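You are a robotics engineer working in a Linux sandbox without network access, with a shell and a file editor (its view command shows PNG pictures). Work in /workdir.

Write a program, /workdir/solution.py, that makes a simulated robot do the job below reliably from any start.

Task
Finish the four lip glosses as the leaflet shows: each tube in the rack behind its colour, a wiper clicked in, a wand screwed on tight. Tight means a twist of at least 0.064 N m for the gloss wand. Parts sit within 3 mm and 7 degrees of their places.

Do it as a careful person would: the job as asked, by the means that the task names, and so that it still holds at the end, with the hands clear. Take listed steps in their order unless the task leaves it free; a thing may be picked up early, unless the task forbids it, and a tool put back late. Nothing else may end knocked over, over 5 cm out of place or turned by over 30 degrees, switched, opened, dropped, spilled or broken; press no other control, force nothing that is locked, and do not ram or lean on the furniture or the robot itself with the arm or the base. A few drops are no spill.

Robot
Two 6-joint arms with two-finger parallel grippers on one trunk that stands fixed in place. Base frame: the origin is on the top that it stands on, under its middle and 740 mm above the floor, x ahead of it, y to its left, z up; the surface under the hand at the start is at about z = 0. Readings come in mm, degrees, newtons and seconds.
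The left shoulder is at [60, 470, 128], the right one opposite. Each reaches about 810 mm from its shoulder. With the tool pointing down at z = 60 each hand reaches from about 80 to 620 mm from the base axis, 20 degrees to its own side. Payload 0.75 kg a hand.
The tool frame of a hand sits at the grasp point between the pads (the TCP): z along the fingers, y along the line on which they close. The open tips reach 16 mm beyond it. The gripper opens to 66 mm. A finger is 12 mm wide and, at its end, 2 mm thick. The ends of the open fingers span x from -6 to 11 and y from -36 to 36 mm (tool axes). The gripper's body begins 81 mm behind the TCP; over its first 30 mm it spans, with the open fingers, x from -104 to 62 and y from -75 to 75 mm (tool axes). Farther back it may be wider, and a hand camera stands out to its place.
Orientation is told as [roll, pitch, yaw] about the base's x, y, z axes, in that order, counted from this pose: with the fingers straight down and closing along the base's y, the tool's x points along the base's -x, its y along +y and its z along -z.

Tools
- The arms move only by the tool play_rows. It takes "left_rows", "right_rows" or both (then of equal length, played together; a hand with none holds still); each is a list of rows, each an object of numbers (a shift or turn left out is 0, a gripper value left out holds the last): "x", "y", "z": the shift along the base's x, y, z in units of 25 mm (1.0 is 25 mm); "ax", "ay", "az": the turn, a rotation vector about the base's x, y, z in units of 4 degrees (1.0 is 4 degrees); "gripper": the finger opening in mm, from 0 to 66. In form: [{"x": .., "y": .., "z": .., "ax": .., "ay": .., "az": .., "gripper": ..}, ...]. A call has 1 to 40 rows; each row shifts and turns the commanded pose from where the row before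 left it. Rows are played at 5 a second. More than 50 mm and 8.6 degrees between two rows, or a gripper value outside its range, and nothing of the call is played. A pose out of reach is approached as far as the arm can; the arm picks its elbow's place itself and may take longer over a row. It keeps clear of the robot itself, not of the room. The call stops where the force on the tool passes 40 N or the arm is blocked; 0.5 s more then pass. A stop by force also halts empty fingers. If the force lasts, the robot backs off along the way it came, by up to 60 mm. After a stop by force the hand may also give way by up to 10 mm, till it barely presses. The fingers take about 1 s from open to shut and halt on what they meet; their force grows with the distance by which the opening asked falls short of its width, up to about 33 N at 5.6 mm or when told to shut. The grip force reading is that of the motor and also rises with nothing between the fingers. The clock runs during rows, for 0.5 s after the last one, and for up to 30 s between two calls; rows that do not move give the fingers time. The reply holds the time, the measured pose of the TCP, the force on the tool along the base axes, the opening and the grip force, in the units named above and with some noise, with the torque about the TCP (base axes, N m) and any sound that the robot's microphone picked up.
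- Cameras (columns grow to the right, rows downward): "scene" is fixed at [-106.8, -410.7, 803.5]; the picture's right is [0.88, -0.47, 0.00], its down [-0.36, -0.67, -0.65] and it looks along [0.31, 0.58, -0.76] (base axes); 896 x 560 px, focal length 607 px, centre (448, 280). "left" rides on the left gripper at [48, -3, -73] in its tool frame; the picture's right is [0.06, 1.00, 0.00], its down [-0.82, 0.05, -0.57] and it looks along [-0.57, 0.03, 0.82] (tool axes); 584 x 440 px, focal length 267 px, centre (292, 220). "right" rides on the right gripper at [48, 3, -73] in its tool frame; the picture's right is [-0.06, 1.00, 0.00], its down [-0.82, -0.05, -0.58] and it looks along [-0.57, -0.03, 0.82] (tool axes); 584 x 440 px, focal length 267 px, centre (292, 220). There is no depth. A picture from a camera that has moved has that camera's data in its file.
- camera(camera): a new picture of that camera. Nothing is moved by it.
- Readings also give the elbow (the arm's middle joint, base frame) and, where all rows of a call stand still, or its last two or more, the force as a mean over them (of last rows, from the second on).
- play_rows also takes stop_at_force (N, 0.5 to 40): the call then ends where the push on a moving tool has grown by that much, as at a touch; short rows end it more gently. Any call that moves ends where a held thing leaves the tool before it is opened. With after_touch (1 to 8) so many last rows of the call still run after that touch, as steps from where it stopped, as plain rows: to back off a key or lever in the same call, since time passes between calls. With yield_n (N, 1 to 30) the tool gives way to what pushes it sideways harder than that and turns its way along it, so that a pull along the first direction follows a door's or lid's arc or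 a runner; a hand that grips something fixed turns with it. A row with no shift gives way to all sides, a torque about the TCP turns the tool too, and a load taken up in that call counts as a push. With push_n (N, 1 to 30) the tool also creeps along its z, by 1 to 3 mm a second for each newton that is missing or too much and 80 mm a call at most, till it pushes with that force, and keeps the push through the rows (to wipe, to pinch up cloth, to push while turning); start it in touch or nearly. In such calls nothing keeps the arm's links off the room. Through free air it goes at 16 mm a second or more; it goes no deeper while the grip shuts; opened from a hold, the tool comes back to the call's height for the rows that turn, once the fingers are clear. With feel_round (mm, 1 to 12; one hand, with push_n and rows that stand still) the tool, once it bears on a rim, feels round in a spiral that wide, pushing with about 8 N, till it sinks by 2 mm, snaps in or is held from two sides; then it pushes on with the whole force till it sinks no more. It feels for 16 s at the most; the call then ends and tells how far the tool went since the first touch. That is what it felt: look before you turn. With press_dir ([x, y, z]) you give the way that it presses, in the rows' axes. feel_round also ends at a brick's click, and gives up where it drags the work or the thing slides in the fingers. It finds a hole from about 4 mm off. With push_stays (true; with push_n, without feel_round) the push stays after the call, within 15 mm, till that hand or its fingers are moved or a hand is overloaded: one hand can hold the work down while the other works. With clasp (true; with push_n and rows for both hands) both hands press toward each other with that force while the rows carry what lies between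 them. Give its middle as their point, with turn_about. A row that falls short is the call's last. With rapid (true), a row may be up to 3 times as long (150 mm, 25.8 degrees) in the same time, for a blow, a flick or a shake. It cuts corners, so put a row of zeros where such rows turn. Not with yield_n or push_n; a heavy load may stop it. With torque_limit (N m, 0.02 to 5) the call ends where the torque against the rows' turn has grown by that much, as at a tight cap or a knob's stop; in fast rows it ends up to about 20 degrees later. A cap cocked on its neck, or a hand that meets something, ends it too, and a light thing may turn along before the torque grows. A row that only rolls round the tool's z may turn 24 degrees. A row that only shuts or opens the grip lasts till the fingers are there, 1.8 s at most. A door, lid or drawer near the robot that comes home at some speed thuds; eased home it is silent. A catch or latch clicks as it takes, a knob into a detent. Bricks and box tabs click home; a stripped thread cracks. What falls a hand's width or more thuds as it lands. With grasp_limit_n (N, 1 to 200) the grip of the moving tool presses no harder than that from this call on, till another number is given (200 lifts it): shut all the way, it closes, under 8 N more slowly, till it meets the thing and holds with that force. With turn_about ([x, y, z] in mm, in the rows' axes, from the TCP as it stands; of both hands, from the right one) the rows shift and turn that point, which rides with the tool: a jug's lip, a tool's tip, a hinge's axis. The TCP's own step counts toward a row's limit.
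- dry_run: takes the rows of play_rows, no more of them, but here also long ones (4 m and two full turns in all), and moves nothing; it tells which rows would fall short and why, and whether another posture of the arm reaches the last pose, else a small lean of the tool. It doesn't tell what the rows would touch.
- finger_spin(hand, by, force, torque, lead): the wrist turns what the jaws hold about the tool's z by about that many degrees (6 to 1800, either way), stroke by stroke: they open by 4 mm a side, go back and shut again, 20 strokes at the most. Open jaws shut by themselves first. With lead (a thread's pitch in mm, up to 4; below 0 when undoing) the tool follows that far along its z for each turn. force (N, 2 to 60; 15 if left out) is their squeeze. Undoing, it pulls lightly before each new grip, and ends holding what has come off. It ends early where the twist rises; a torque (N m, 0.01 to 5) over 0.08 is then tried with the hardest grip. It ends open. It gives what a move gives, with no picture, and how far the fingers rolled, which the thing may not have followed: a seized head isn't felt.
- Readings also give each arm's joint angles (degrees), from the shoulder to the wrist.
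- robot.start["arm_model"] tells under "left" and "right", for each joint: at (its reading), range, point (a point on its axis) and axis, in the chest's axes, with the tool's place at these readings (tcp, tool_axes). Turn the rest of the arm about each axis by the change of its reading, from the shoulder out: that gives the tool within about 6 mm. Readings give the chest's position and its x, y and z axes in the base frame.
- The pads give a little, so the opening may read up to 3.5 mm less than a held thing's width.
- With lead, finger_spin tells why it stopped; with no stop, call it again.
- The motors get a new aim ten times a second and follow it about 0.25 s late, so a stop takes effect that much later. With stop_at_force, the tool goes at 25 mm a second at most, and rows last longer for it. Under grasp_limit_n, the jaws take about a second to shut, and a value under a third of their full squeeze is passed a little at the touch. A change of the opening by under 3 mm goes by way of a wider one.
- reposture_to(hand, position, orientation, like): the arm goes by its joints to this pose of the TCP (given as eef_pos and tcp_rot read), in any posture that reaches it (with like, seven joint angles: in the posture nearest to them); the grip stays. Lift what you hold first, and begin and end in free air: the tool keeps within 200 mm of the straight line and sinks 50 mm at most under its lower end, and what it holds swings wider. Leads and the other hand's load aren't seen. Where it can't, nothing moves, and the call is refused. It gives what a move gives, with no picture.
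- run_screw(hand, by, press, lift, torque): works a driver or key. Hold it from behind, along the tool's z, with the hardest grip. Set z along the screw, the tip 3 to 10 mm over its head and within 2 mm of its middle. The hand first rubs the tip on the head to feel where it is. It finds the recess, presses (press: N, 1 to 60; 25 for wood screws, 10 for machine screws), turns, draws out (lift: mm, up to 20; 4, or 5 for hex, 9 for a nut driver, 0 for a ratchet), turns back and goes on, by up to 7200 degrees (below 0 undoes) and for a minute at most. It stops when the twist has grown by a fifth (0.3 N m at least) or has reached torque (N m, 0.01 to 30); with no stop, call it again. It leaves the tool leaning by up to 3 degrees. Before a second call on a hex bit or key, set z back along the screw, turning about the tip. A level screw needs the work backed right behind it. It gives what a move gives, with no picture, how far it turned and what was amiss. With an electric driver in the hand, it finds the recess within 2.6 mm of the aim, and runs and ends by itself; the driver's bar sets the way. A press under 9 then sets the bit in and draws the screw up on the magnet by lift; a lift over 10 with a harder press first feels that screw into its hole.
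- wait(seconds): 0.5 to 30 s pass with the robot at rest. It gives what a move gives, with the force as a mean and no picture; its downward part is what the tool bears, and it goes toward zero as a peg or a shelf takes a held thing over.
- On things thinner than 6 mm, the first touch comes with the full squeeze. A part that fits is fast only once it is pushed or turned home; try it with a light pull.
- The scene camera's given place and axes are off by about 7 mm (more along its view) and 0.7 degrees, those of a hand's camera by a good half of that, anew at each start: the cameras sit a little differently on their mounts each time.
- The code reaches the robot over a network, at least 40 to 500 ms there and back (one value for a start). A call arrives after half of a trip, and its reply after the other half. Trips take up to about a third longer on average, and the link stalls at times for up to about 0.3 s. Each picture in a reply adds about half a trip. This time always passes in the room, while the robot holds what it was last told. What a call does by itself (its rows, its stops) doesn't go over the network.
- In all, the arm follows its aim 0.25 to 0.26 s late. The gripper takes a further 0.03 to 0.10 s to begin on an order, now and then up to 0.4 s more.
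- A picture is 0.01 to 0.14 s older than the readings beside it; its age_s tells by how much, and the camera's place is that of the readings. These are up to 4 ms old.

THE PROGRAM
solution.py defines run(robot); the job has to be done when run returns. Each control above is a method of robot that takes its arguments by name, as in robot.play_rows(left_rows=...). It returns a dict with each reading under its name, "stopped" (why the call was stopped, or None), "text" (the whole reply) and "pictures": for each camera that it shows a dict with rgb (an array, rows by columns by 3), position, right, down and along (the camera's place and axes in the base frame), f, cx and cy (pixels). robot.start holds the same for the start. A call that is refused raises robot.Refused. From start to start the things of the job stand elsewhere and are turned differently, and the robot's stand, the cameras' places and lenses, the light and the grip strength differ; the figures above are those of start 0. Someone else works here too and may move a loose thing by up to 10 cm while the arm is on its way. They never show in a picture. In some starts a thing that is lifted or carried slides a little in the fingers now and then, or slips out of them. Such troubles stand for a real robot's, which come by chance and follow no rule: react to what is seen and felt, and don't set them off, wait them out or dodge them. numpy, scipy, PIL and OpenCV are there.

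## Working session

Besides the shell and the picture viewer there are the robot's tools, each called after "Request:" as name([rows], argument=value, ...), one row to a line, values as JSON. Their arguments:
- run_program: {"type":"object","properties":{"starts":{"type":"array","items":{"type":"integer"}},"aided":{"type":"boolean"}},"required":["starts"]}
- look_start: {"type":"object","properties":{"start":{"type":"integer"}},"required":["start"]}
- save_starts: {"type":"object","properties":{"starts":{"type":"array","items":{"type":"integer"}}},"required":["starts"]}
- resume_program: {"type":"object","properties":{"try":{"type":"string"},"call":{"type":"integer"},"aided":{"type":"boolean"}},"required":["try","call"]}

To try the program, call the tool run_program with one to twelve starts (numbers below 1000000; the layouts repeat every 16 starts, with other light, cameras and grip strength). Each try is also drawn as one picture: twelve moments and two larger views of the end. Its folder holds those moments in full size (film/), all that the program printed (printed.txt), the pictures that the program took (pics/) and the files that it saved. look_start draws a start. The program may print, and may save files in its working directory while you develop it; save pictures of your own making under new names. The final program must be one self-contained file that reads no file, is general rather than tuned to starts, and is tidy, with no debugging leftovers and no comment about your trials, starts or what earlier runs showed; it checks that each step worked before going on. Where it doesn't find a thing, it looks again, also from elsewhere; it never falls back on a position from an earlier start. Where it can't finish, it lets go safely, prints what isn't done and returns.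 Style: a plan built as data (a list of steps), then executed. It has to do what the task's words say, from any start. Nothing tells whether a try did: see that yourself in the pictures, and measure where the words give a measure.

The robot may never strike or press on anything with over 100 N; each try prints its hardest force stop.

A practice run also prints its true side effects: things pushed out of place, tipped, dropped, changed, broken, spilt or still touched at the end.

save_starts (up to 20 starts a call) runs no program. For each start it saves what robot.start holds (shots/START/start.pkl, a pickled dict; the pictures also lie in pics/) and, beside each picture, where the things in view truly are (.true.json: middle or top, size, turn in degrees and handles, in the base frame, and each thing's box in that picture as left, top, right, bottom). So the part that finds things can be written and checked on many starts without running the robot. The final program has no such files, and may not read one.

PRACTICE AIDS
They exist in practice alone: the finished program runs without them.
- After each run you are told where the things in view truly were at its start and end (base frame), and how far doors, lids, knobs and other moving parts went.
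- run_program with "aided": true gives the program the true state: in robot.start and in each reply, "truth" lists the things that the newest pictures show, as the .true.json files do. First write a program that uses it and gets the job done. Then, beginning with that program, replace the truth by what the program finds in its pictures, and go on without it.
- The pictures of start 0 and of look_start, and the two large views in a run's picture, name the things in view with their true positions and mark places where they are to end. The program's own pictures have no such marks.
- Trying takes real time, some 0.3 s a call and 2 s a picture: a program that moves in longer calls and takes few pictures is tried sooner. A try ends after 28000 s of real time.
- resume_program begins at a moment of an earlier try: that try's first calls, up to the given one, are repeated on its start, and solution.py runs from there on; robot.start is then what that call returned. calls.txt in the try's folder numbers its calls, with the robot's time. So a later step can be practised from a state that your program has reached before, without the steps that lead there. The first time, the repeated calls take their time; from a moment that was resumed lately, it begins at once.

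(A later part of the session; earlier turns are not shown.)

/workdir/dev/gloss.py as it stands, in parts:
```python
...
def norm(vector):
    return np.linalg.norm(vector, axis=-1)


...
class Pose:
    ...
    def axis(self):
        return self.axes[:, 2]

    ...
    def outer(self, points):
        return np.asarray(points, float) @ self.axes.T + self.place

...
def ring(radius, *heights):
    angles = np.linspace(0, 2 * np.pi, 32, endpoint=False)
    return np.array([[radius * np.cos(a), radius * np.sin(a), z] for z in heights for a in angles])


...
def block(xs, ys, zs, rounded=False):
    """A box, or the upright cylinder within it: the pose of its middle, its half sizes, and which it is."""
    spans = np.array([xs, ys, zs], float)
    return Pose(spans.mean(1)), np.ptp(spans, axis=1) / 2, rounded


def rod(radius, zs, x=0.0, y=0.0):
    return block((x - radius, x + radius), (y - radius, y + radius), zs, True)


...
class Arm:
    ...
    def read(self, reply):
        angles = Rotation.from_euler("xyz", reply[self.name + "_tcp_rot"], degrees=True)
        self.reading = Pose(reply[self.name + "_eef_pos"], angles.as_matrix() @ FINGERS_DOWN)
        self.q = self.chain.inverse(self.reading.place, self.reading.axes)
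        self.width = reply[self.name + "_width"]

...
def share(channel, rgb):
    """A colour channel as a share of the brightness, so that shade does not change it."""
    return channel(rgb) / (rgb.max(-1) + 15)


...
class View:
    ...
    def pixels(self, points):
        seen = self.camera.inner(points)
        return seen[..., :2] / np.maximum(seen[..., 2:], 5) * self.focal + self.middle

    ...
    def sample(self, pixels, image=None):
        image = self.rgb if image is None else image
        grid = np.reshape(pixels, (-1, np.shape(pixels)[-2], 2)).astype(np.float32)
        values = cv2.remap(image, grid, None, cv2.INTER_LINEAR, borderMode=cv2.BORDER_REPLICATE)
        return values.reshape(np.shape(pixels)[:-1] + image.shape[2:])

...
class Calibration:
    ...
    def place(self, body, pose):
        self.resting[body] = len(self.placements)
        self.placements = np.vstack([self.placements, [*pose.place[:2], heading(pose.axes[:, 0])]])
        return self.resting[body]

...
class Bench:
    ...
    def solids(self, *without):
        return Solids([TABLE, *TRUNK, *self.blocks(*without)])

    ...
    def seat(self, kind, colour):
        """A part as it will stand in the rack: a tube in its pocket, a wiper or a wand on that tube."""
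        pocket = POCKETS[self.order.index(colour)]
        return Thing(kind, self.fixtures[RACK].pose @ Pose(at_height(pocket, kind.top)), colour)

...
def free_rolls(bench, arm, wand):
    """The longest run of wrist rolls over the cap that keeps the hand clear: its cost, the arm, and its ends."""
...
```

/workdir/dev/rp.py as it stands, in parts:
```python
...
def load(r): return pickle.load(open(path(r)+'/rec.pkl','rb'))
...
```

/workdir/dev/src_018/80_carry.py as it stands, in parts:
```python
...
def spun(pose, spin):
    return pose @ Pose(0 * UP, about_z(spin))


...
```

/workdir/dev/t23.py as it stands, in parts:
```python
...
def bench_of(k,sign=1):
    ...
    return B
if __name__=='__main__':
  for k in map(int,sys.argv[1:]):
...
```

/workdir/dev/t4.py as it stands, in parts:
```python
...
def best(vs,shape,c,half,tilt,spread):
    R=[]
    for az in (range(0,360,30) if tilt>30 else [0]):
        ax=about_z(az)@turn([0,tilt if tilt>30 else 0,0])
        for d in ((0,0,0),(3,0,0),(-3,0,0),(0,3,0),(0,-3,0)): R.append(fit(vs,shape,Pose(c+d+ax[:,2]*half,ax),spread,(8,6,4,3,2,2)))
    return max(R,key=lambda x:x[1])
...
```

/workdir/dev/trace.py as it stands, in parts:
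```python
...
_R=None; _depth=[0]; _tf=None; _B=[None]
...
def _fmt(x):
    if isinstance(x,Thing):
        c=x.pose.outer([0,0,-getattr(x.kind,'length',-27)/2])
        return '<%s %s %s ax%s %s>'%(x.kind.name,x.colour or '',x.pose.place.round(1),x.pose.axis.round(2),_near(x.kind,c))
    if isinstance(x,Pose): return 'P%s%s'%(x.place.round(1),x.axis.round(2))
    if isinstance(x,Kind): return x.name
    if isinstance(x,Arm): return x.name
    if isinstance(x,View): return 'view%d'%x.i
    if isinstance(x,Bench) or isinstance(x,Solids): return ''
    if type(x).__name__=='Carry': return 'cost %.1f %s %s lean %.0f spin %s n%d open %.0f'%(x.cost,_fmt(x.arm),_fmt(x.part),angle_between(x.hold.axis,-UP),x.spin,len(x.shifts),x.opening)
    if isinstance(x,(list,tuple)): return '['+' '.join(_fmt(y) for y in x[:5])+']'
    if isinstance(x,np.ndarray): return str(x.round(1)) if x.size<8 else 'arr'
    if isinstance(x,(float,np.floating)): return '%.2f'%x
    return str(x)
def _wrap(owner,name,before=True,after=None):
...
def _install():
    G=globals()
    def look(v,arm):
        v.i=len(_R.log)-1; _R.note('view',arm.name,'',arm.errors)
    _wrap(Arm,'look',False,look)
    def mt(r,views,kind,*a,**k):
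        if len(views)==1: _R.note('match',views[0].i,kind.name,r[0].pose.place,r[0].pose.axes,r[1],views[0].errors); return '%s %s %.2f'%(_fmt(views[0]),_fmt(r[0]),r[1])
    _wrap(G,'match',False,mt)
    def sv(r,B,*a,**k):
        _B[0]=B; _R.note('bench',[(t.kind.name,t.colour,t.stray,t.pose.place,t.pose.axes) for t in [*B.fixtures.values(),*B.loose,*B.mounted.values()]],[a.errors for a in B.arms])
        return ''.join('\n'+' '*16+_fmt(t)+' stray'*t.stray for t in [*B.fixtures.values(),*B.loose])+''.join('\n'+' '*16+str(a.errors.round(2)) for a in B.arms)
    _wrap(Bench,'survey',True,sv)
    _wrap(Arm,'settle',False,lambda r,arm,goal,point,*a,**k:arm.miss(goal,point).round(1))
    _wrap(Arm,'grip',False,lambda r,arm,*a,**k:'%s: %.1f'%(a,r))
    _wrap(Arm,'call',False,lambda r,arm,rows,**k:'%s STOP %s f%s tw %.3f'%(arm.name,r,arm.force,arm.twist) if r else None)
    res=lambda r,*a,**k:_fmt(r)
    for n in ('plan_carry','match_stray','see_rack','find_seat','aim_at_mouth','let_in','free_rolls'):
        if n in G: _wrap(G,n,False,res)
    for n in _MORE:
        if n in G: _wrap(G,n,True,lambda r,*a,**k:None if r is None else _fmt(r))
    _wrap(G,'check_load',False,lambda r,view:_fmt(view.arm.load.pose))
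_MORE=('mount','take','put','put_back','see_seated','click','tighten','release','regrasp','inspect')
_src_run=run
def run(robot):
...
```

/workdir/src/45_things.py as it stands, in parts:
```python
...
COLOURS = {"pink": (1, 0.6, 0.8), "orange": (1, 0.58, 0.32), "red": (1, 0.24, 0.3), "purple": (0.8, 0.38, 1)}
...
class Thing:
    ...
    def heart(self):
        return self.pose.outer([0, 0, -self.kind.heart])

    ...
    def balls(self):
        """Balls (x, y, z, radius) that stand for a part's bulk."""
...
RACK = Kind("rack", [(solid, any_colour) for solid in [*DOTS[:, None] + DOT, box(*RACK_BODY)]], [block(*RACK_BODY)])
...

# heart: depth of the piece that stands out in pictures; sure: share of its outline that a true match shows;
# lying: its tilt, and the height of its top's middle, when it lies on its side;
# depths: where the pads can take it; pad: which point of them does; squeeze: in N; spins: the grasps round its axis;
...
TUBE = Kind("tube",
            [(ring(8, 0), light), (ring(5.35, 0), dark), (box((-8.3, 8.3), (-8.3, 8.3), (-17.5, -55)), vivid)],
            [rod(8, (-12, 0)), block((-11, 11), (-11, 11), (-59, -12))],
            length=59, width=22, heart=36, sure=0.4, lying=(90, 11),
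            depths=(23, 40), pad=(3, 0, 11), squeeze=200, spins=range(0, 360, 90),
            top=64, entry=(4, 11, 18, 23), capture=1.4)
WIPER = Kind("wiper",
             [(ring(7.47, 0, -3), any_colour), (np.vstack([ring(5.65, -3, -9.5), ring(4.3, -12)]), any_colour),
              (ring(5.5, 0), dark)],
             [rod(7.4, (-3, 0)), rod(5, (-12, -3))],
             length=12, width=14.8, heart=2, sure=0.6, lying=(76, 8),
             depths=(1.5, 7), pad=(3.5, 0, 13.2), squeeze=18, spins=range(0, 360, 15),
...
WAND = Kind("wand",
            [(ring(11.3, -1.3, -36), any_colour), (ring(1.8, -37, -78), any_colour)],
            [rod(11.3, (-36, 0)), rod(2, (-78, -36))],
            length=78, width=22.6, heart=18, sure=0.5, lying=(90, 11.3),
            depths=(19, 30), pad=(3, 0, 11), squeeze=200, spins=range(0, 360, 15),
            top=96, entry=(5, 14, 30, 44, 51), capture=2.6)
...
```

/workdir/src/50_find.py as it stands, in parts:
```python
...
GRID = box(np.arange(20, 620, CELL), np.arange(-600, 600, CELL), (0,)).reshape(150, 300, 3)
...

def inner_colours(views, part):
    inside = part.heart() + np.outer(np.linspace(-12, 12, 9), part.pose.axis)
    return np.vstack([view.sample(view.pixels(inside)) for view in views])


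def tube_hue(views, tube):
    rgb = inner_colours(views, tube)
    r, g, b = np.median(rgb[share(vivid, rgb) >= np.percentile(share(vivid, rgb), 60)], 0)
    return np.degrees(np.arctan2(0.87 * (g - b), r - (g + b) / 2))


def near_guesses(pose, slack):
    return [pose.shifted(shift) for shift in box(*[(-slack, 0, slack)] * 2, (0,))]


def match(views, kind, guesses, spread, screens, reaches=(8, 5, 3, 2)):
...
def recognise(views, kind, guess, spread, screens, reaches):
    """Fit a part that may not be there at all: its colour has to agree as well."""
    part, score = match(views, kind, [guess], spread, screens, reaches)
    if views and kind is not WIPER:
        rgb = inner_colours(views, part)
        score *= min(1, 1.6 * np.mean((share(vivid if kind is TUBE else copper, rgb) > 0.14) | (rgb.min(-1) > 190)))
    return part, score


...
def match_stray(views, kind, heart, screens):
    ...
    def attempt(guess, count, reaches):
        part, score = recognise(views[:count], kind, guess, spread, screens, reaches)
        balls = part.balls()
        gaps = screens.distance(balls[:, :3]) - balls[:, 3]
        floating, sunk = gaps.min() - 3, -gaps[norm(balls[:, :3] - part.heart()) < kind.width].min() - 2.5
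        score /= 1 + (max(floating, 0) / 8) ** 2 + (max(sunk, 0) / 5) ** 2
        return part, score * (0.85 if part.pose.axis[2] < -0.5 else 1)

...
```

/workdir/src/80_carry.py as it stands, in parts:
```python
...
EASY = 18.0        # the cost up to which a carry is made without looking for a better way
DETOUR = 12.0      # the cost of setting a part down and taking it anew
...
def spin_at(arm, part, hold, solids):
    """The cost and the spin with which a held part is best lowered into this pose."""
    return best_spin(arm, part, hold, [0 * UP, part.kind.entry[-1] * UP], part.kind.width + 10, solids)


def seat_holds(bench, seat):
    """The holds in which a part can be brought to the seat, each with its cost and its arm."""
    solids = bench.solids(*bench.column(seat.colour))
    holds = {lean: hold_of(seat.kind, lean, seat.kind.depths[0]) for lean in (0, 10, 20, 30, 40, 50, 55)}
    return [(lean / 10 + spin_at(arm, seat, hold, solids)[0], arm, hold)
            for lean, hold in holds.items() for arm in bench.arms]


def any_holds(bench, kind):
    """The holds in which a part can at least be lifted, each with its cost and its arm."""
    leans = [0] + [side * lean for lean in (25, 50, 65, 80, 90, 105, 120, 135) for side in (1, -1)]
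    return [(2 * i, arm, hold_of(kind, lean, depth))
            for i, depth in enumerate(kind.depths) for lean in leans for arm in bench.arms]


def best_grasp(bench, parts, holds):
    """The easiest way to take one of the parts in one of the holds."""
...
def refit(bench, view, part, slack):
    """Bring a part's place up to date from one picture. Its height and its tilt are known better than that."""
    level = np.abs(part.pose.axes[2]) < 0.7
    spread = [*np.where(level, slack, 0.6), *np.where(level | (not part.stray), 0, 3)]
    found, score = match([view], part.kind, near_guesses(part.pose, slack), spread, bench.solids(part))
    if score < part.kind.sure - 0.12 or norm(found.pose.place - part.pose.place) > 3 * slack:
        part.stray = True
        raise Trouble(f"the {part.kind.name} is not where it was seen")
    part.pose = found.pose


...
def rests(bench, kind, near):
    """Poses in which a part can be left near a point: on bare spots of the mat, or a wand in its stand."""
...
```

```bash
cd /workdir; cat > dev/ed.py <<'E'
def sub(f,a,b,n=1):
    p='/workdir/'+(f if '/' in f else 'src/'+f); s=open(p).read(); assert s.count(a)==n,(f,a,s.count(a)); open(p,'w').write(s.replace(a,b))
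def between(f,a,b,new):
    p='/workdir/'+(f if '/' in f else 'src/'+f); s=open(p).read(); i=s.index(a); j=s.index(b,i) if b else len(s); open(p,'w').write(s[:i]+new+s[j:])
E
cd dev; python - <<'E'
from ed import *
between('50_find.py','def inner_colours','def tube_hue','''def inner_colours(views, part):
    return np.vstack([view.sample(view.pixels(part.pose.outer(part.kind.core))) for view in views])


def tint_agrees(views, part):
    """How well the colours within a part's outline suit its kind, from 0 to 1."""
    rgb = inner_colours(views, part)
    if part.kind is WIPER:
        suits = np.abs(share(green, rgb)) < 0.045
    else:
        suits = (share(vivid if part.kind is TUBE else copper, rgb) > 0.14) | (rgb.min(-1) > 190)
    return min(1, 1.6 * suits.mean())


''')
sub('50_find.py','''    if views and kind is not WIPER:
        rgb = inner_colours(views, part)
        score *= min(1, 1.6 * np.mean((share(vivid if kind is TUBE else copper, rgb) > 0.14) | (rgb.min(-1) > 190)))
    return part, score
''','''    return part, score and score * tint_agrees(views, part)
''')
sub('50_find.py','-gaps[norm(balls[:, :3] - part.heart()) < kind.width].min() - 2.5','-gaps[balls[:, 3] == balls[0, 3]].min() - 2.5')
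sub('45_things.py','[rod(8, (-12, 0)), block((-11, 11), (-11, 11), (-59, -12))]','[block((-11, 11), (-11, 11), (-59, -12)), rod(8, (-12, 0))]')
sub('45_things.py','heart=36, sure=0.4,','heart=36, core=ring(3, -24, -32, -40, -48)[::8], sure=0.4,')
sub('45_things.py','heart=2, sure=0.6,','heart=2, core=ring(3, -2, -5, -8)[::4], sure=0.55,')
sub('45_things.py','heart=18, sure=0.5,','heart=18, core=ring(3, -6, -14, -22, -30)[::8], sure=0.55,')
sub('45_things.py','''# heart: depth of the piece that stands out in pictures; sure: share of its outline that a true match shows;
# lying: its tilt,''','''# heart: depth of the piece that stands out in pictures; core: points that show its colour;
# sure: share of its outline that a true match shows; lying: its tilt,''')
sub('45_things.py',"lying: its tilt, and the height of its top's middle, when it lies on its side;","lying: its tilt and its top's height when on its side;")
sub('80_carry.py','''    if score < part.kind.sure - 0.12 or norm(found.pose.place - part.pose.place) > 3 * slack:
''','''    if part.kind is WIPER:
        score *= tint_agrees([view], found)      # a bare neck has much the same outline
    if score < part.kind.sure - 0.1 or norm(found.pose.place - part.pose.place) > 3 * slack:
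''')
between('trace.py',"    if type(x).__name__=='Carry'","    if isinstance(x,(list,tuple))","    if type(x).__name__=='Grasp': return 'none' if x.part is None else 'cost %.1f %s %s lean %.0f spin %s n%d open %.0f'%(x.cost,_fmt(x.arm),_fmt(x.part),np.degrees(np.arctan2(-x.hold.axis[0],-x.hold.axis[2])),x.spin,len(x.shifts),x.opening)\n    if callable(x): return ''\n")
between('trace.py',"    _wrap(Arm,'call'","_src_run=run",'''    _wrap(Arm,'call',False,lambda r,arm,rows,**k:'%s STOP %s f%s'%(arm.name,r[:110],_R.log[-1][2][arm.name+'_contact_force']) if r else ('heard %s'%_R.log[-1][2]['heard'] if _R.log[-1][2].get('heard') else None))
    res=lambda r,*a,**k:_fmt(r)
    for n in ('choose_grasp','match_stray','see_rack','see_seat','free_rolls'):
        _wrap(G,n,False,res)
    _wrap(G,'let_in',False,lambda r,B,arm,seat:'%s %s'%(r,((arm.pose()@arm.load.pose).place-seat.place).round(1)))
    _wrap(Bench,'examine',True,lambda r,B,*a:'%d views, last loose %s'%(len(r),_fmt(B.loose[-1]) if B.loose else ''))
    for n in ('mount','click','tighten','find_seat','set_down','let_go'): _wrap(G,n,True)
    _wrap(G,'take',False,lambda r,B,g:_fmt(g))
    _wrap(G,'release',False,res)
    _wrap(G,'check_load',False,lambda r,view:_fmt(view.arm.load.pose))
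''')
between('t23.py',"if __name__",None,'''def dry(B,kind,col):
    parts=[p for p in B.loose if p.kind is kind and p.colour in(None,col)]; seat=B.seat(kind,col)
    if not parts: return 'none'
    holds=seat_holds(B,seat); g=best_grasp(B,[p for p in parts if p.stray],holds); pre=''
    if g.cost>EASY:
        if any(p.stray for p in parts) and len(parts)>1: pre='(%.0f)'%g.cost
        g=best_grasp(B,parts,holds)
    L=lambda g:'%s%.0f:%.0f%s%s%s'%(g.arm.name[0].upper(),np.degrees(np.arctan2(-g.hold.axis[0],-g.hold.axis[2])),g.cost,'*'*int(g.part.stray),'d'*(len(g.shifts)>1),'n'*(g.opening<kind.width+8))
    if g.cost>EASY:
        a=best_grasp(B,parts,any_holds(B,kind))
        if a.cost+DETOUR+min(holds,key=by_cost)[0]<g.cost:
            pre+='[%.0f shunt %s]'%(g.cost,L(a)); B.loose.remove(a.part); best=(np.inf,None)
            for pose in rests(B,kind,(a.part.pose.place+B.fixtures[RACK].pose.place)/2):
                cost,spin=spin_at(a.arm,Thing(kind,pose),a.hold,B.solids())
                if cost<best[0]: best=min(best,(cost+min(best_grasp(B,[Thing(kind,pose)],holds).cost,50),pose.spun(spin)),key=by_cost)
            p=Thing(kind,best[1]); p.stray=True; B.loose.append(p); g=best_grasp(B,[p],holds); pre+=str(p.pose.place.round())
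    if g.part is None: return pre+'FAIL'
    B.loose.remove(g.part); return pre+L(g)
if __name__=='__main__':
  for k in map(int,sys.argv[1:]):
    for sign in ((1,-1) if k in(3,5,6,10,13) else (1,)):
        B=bench_of(k,sign); t0=time.time(); print(k,sign,end=' ')
        G=GRID[::10,::10].reshape(-1,3); B.bare=G[(G[:,0]>100)&(G[:,0]<460)&(np.abs(G[:,1])<450)]
        for kind in (TUBE,WIPER,WAND):
            for col in COLOURS: print(dry(B,kind,col),end=' '); B.mounted[kind,col]=B.seat(kind,col)
            print('|',end=' ')
        for col in COLOURS:
            c,arm,a,b=min((free_rolls(B,arm,B.mounted[WAND,col]) for arm in B.arms),key=by_cost); print('%s%d:%.0f'%(arm.name[0],b-a,c),end=' ')
        print('%.0fs'%(time.time()-t0),flush=True)
''')
E
python build.py; export OMP_NUM_THREADS=1; (python t23.py 0 1 2 3 4 5 6 > /tmp/a.txt 2>&1 &  python t23.py 7 8 9 10 11 12 13 14 15 > /tmp/b.txt 2>&1; wait); cat /tmp/a.txt /tmp/b.txt
```

```text
1878 lines
0 1 Traceback (most recent call last):
  File "/workdir/dev/t23.py", line 35, in <module>
    c=plan_carry(B,parts,B.seat(kind,col)); B.loose.remove(c.part); lean=angle_between(c.hold.axis,-UP)
      ^^^^^^^^^^
NameError: name 'plan_carry' is not defined
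7 1 Traceback (most recent call last):
  File "/workdir/dev/t23.py", line 35, in <module>
    c=plan_carry(B,parts,B.seat(kind,col)); B.loose.remove(c.part); lean=angle_between(c.hold.axis,-UP)
      ^^^^^^^^^^
NameError: name 'plan_carry' is not definedTraceback (most recent call last):
  File "<stdin>", line 37, in <module>
  File "/workdir/dev/ed.py", line 4, in between
    p='/workdir/'+(f if '/' in f else 'src/'+f); s=open(p).read(); i=s.index(a); j=s.index(b,i) if b else len(s); open(p,'w').write(s[:i]+new+s[j:])
                                                   ~~~~^^^
FileNotFoundError: [Errno 2] No such file or directory: '/workdir/src/trace.py'
```

```bash
cd /workdir; ls; ls src dev; wc -l src/*; cat dev/ed.py; cat dev/build.py; cat dev/trace.py; cat dev/rec.py
```

```text
dev
pics
runs
shots
solution.py
src
start0
dev:
__pycache__
a.py
build.py
crop.py
e1.py
e2.py
e3.py
e4.py
e5.py
e6.py
ed.py
geo.py
gloss.py
gloss018.py
kin.py
lay.py
lib0.py
rack0.py
rec.py
rp.py
sheet.py
src_018
sv.py
t1.py
t10.py
t11.py
t12.py
t13.py
t14.py
t15.py
t16.py
t17.py
t18.py
t2.py
t20.py
t21.py
t22.py
t23.py
t3.py
t30.py
t31.py
t32.py
t33.py
t34.py
t35.py
t36.py
t37.py
t38.py
t39.py
t4.py
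t40.py
t41.py
t42.py
t43.py
t44.py
t45.py
t46.py
t47.py
t5.py
t6.py
t7.py
t8.py
t9.py
tr.py
trace.py
tw.py
vw.py

src:
10_base.py
20_arm.py
30_view.py
40_calibration.py
45_things.py
50_find.py
60_room.py
70_bench.py
80_carry.py
85_finish.py
90_plan.py
  157 src/10_base.py
  222 src/20_arm.py
  179 src/30_view.py
  122 src/40_calibration.py
   87 src/45_things.py
  227 src/50_find.py
  148 src/60_room.py
  249 src/70_bench.py
  308 src/80_carry.py
  107 src/85_finish.py
   51 src/90_plan.py
 1857 total
def sub(f,a,b,n=1):
    p='/workdir/'+(f if '/' in f else 'src/'+f); s=open(p).read(); assert s.count(a)==n,(f,a,s.count(a)); open(p,'w').write(s.replace(a,b))
def between(f,a,b,new):
    p='/workdir/'+(f if '/' in f else 'src/'+f); s=open(p).read(); i=s.index(a); j=s.index(b,i) if b else len(s); open(p,'w').write(s[:i]+new+s[j:])
import glob,sys
def source():
    return '\n\n'.join(open(f).read() for f in sorted(glob.glob('/workdir/src/*.py')))
if __name__=='__main__':
    s=source(); open('/workdir/dev/gloss.py','w').write(s)
    if len(sys.argv)>1:
        t='' if sys.argv[1]=='final' else '\n\n'+open('/workdir/dev/rec.py').read()+'\n\n'+open(sys.argv[1]).read()
        open('/workdir/solution.py','w').write(s+t)
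    compile(s,'gloss','exec'); print(len(s.split('\n')),'lines')
# ---- development tracer
_R=None; _depth=[0]; _tf=None; _B=[None]
def _say(*a):
    _tf.write('%4d %6.0f %s%s\n'%(len(_R.log),_R.time,'  '*_depth[0],' '.join(str(x) for x in a))); _tf.flush()
def _near(kind,c):
    T=[t for t in (_R.truth or []) if kind.name in t['name'] and ('tray' in kind.name)==('tray' in t['name'])]
    if not T: return ''
    t=min(T,key=lambda t:norm(np.array(t['centre'])-c)); return 'err%s tilt%s'%((c-np.array(t['centre'])).round(1),t.get('tilt'))
def _fmt(x):
    if isinstance(x,Thing):
        c=x.pose.outer([0,0,-getattr(x.kind,'length',-27)/2])
        return '<%s %s %s ax%s %s>'%(x.kind.name,x.colour or '',x.pose.place.round(1),x.pose.axis.round(2),_near(x.kind,c))
    if isinstance(x,Pose): return 'P%s%s'%(x.place.round(1),x.axis.round(2))
    if isinstance(x,Kind): return x.name
    if isinstance(x,Arm): return x.name
    if isinstance(x,View): return 'view%d'%x.i
    if isinstance(x,Bench) or isinstance(x,Solids): return ''
    if type(x).__name__=='Carry': return 'cost %.1f %s %s lean %.0f spin %s n%d open %.0f'%(x.cost,_fmt(x.arm),_fmt(x.part),angle_between(x.hold.axis,-UP),x.spin,len(x.shifts),x.opening)
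    if isinstance(x,(list,tuple)): return '['+' '.join(_fmt(y) for y in x[:5])+']'
    if isinstance(x,np.ndarray): return str(x.round(1)) if x.size<8 else 'arr'
    if isinstance(x,(float,np.floating)): return '%.2f'%x
    return str(x)
def _wrap(owner,name,before=True,after=None):
    f=owner[name] if isinstance(owner,dict) else getattr(owner,name)
    def g(*a,**k):
        if before: _say(name,*[_fmt(x) for x in a])
        _depth[0]+=1
        try: r=f(*a,**k)
        except Exception as e:
            _depth[0]-=1; _say(name,'RAISED',repr(e)); raise
        _depth[0]-=1
        if after: 
            t=after(r,*a,**k)
            if t is not None: _say(name,'->',t)
        return r
    g.__name__=name
    if isinstance(owner,dict): owner[name]=g
    else: setattr(owner,name,g)
def _install():
    G=globals()
    def look(v,arm):
        v.i=len(_R.log)-1; _R.note('view',arm.name,'',arm.errors)
    _wrap(Arm,'look',False,look)
    def mt(r,views,kind,*a,**k):
        if len(views)==1: _R.note('match',views[0].i,kind.name,r[0].pose.place,r[0].pose.axes,r[1],views[0].errors); return '%s %s %.2f'%(_fmt(views[0]),_fmt(r[0]),r[1])
    _wrap(G,'match',False,mt)
    def sv(r,B,*a,**k):
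        _B[0]=B; _R.note('bench',[(t.kind.name,t.colour,t.stray,t.pose.place,t.pose.axes) for t in [*B.fixtures.values(),*B.loose,*B.mounted.values()]],[a.errors for a in B.arms])
        return ''.join('\n'+' '*16+_fmt(t)+' stray'*t.stray for t in [*B.fixtures.values(),*B.loose])+''.join('\n'+' '*16+str(a.errors.round(2)) for a in B.arms)
    _wrap(Bench,'survey',True,sv)
    _wrap(Arm,'settle',False,lambda r,arm,goal,point,*a,**k:arm.miss(goal,point).round(1))
    _wrap(Arm,'grip',False,lambda r,arm,*a,**k:'%s: %.1f'%(a,r))
    _wrap(Arm,'call',False,lambda r,arm,rows,**k:'%s STOP %s f%s tw %.3f'%(arm.name,r,arm.force,arm.twist) if r else None)
    res=lambda r,*a,**k:_fmt(r)
    for n in ('plan_carry','match_stray','see_rack','find_seat','aim_at_mouth','let_in','free_rolls'):
        if n in G: _wrap(G,n,False,res)
    for n in _MORE:
        if n in G: _wrap(G,n,True,lambda r,*a,**k:None if r is None else _fmt(r))
    _wrap(G,'check_load',False,lambda r,view:_fmt(view.arm.load.pose))
_MORE=('mount','take','put','put_back','see_seated','click','tighten','release','regrasp','inspect')
_src_run=run
def run(robot):
    global _R,_tf
    _R=Rec(robot); _tf=open('trace.txt','w'); _install()
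    try: _src_run(_R)
    except Exception: _tb.print_exc(); _say(_tb.format_exc())
    finally: _R.save()
import pickle as _pk, time as _tm, traceback as _tb
np.set_printoptions(precision=2,suppress=True,linewidth=190)
class Rec:
    def __init__(s,robot):
        s._r=robot; s.start=robot.start; s.Refused=robot.Refused; s.log=[]; s.notes=[]; s.truth=robot.start.get('truth'); s.t0=_tm.time(); s.time=0
        s.start=dict(robot.start); s.start.pop('truth',None)
    def __getattr__(s,name):
        def f(**k):
            r=getattr(s._r,name)(**k); d=dict(r)
            if 'time_s' in d: s.time=d['time_s']
            if d.get('truth'): s.truth=d['truth']
            if d.get('pictures'):
                d['pictures']={c:{**p,'rgb':cv2.imencode('.png',np.ascontiguousarray(p['rgb']),[cv2.IMWRITE_PNG_COMPRESSION,1])[1]} for c,p in d['pictures'].items()}
            s.log.append((name,k,d)); r=dict(r); r.pop('truth',None); return r
        return f
    def note(s,*a): s.notes.append((len(s.log),)+a)
    def save(s):
        _pk.dump(dict(start=s._r.start,log=s.log,notes=s.notes),open('rec.pkl','wb')); print('real %.0f cpu %.0f robot %.0f calls %d'%(_tm.time()-s.t0,_tm.process_time(),s.time,len(s.log)))
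```

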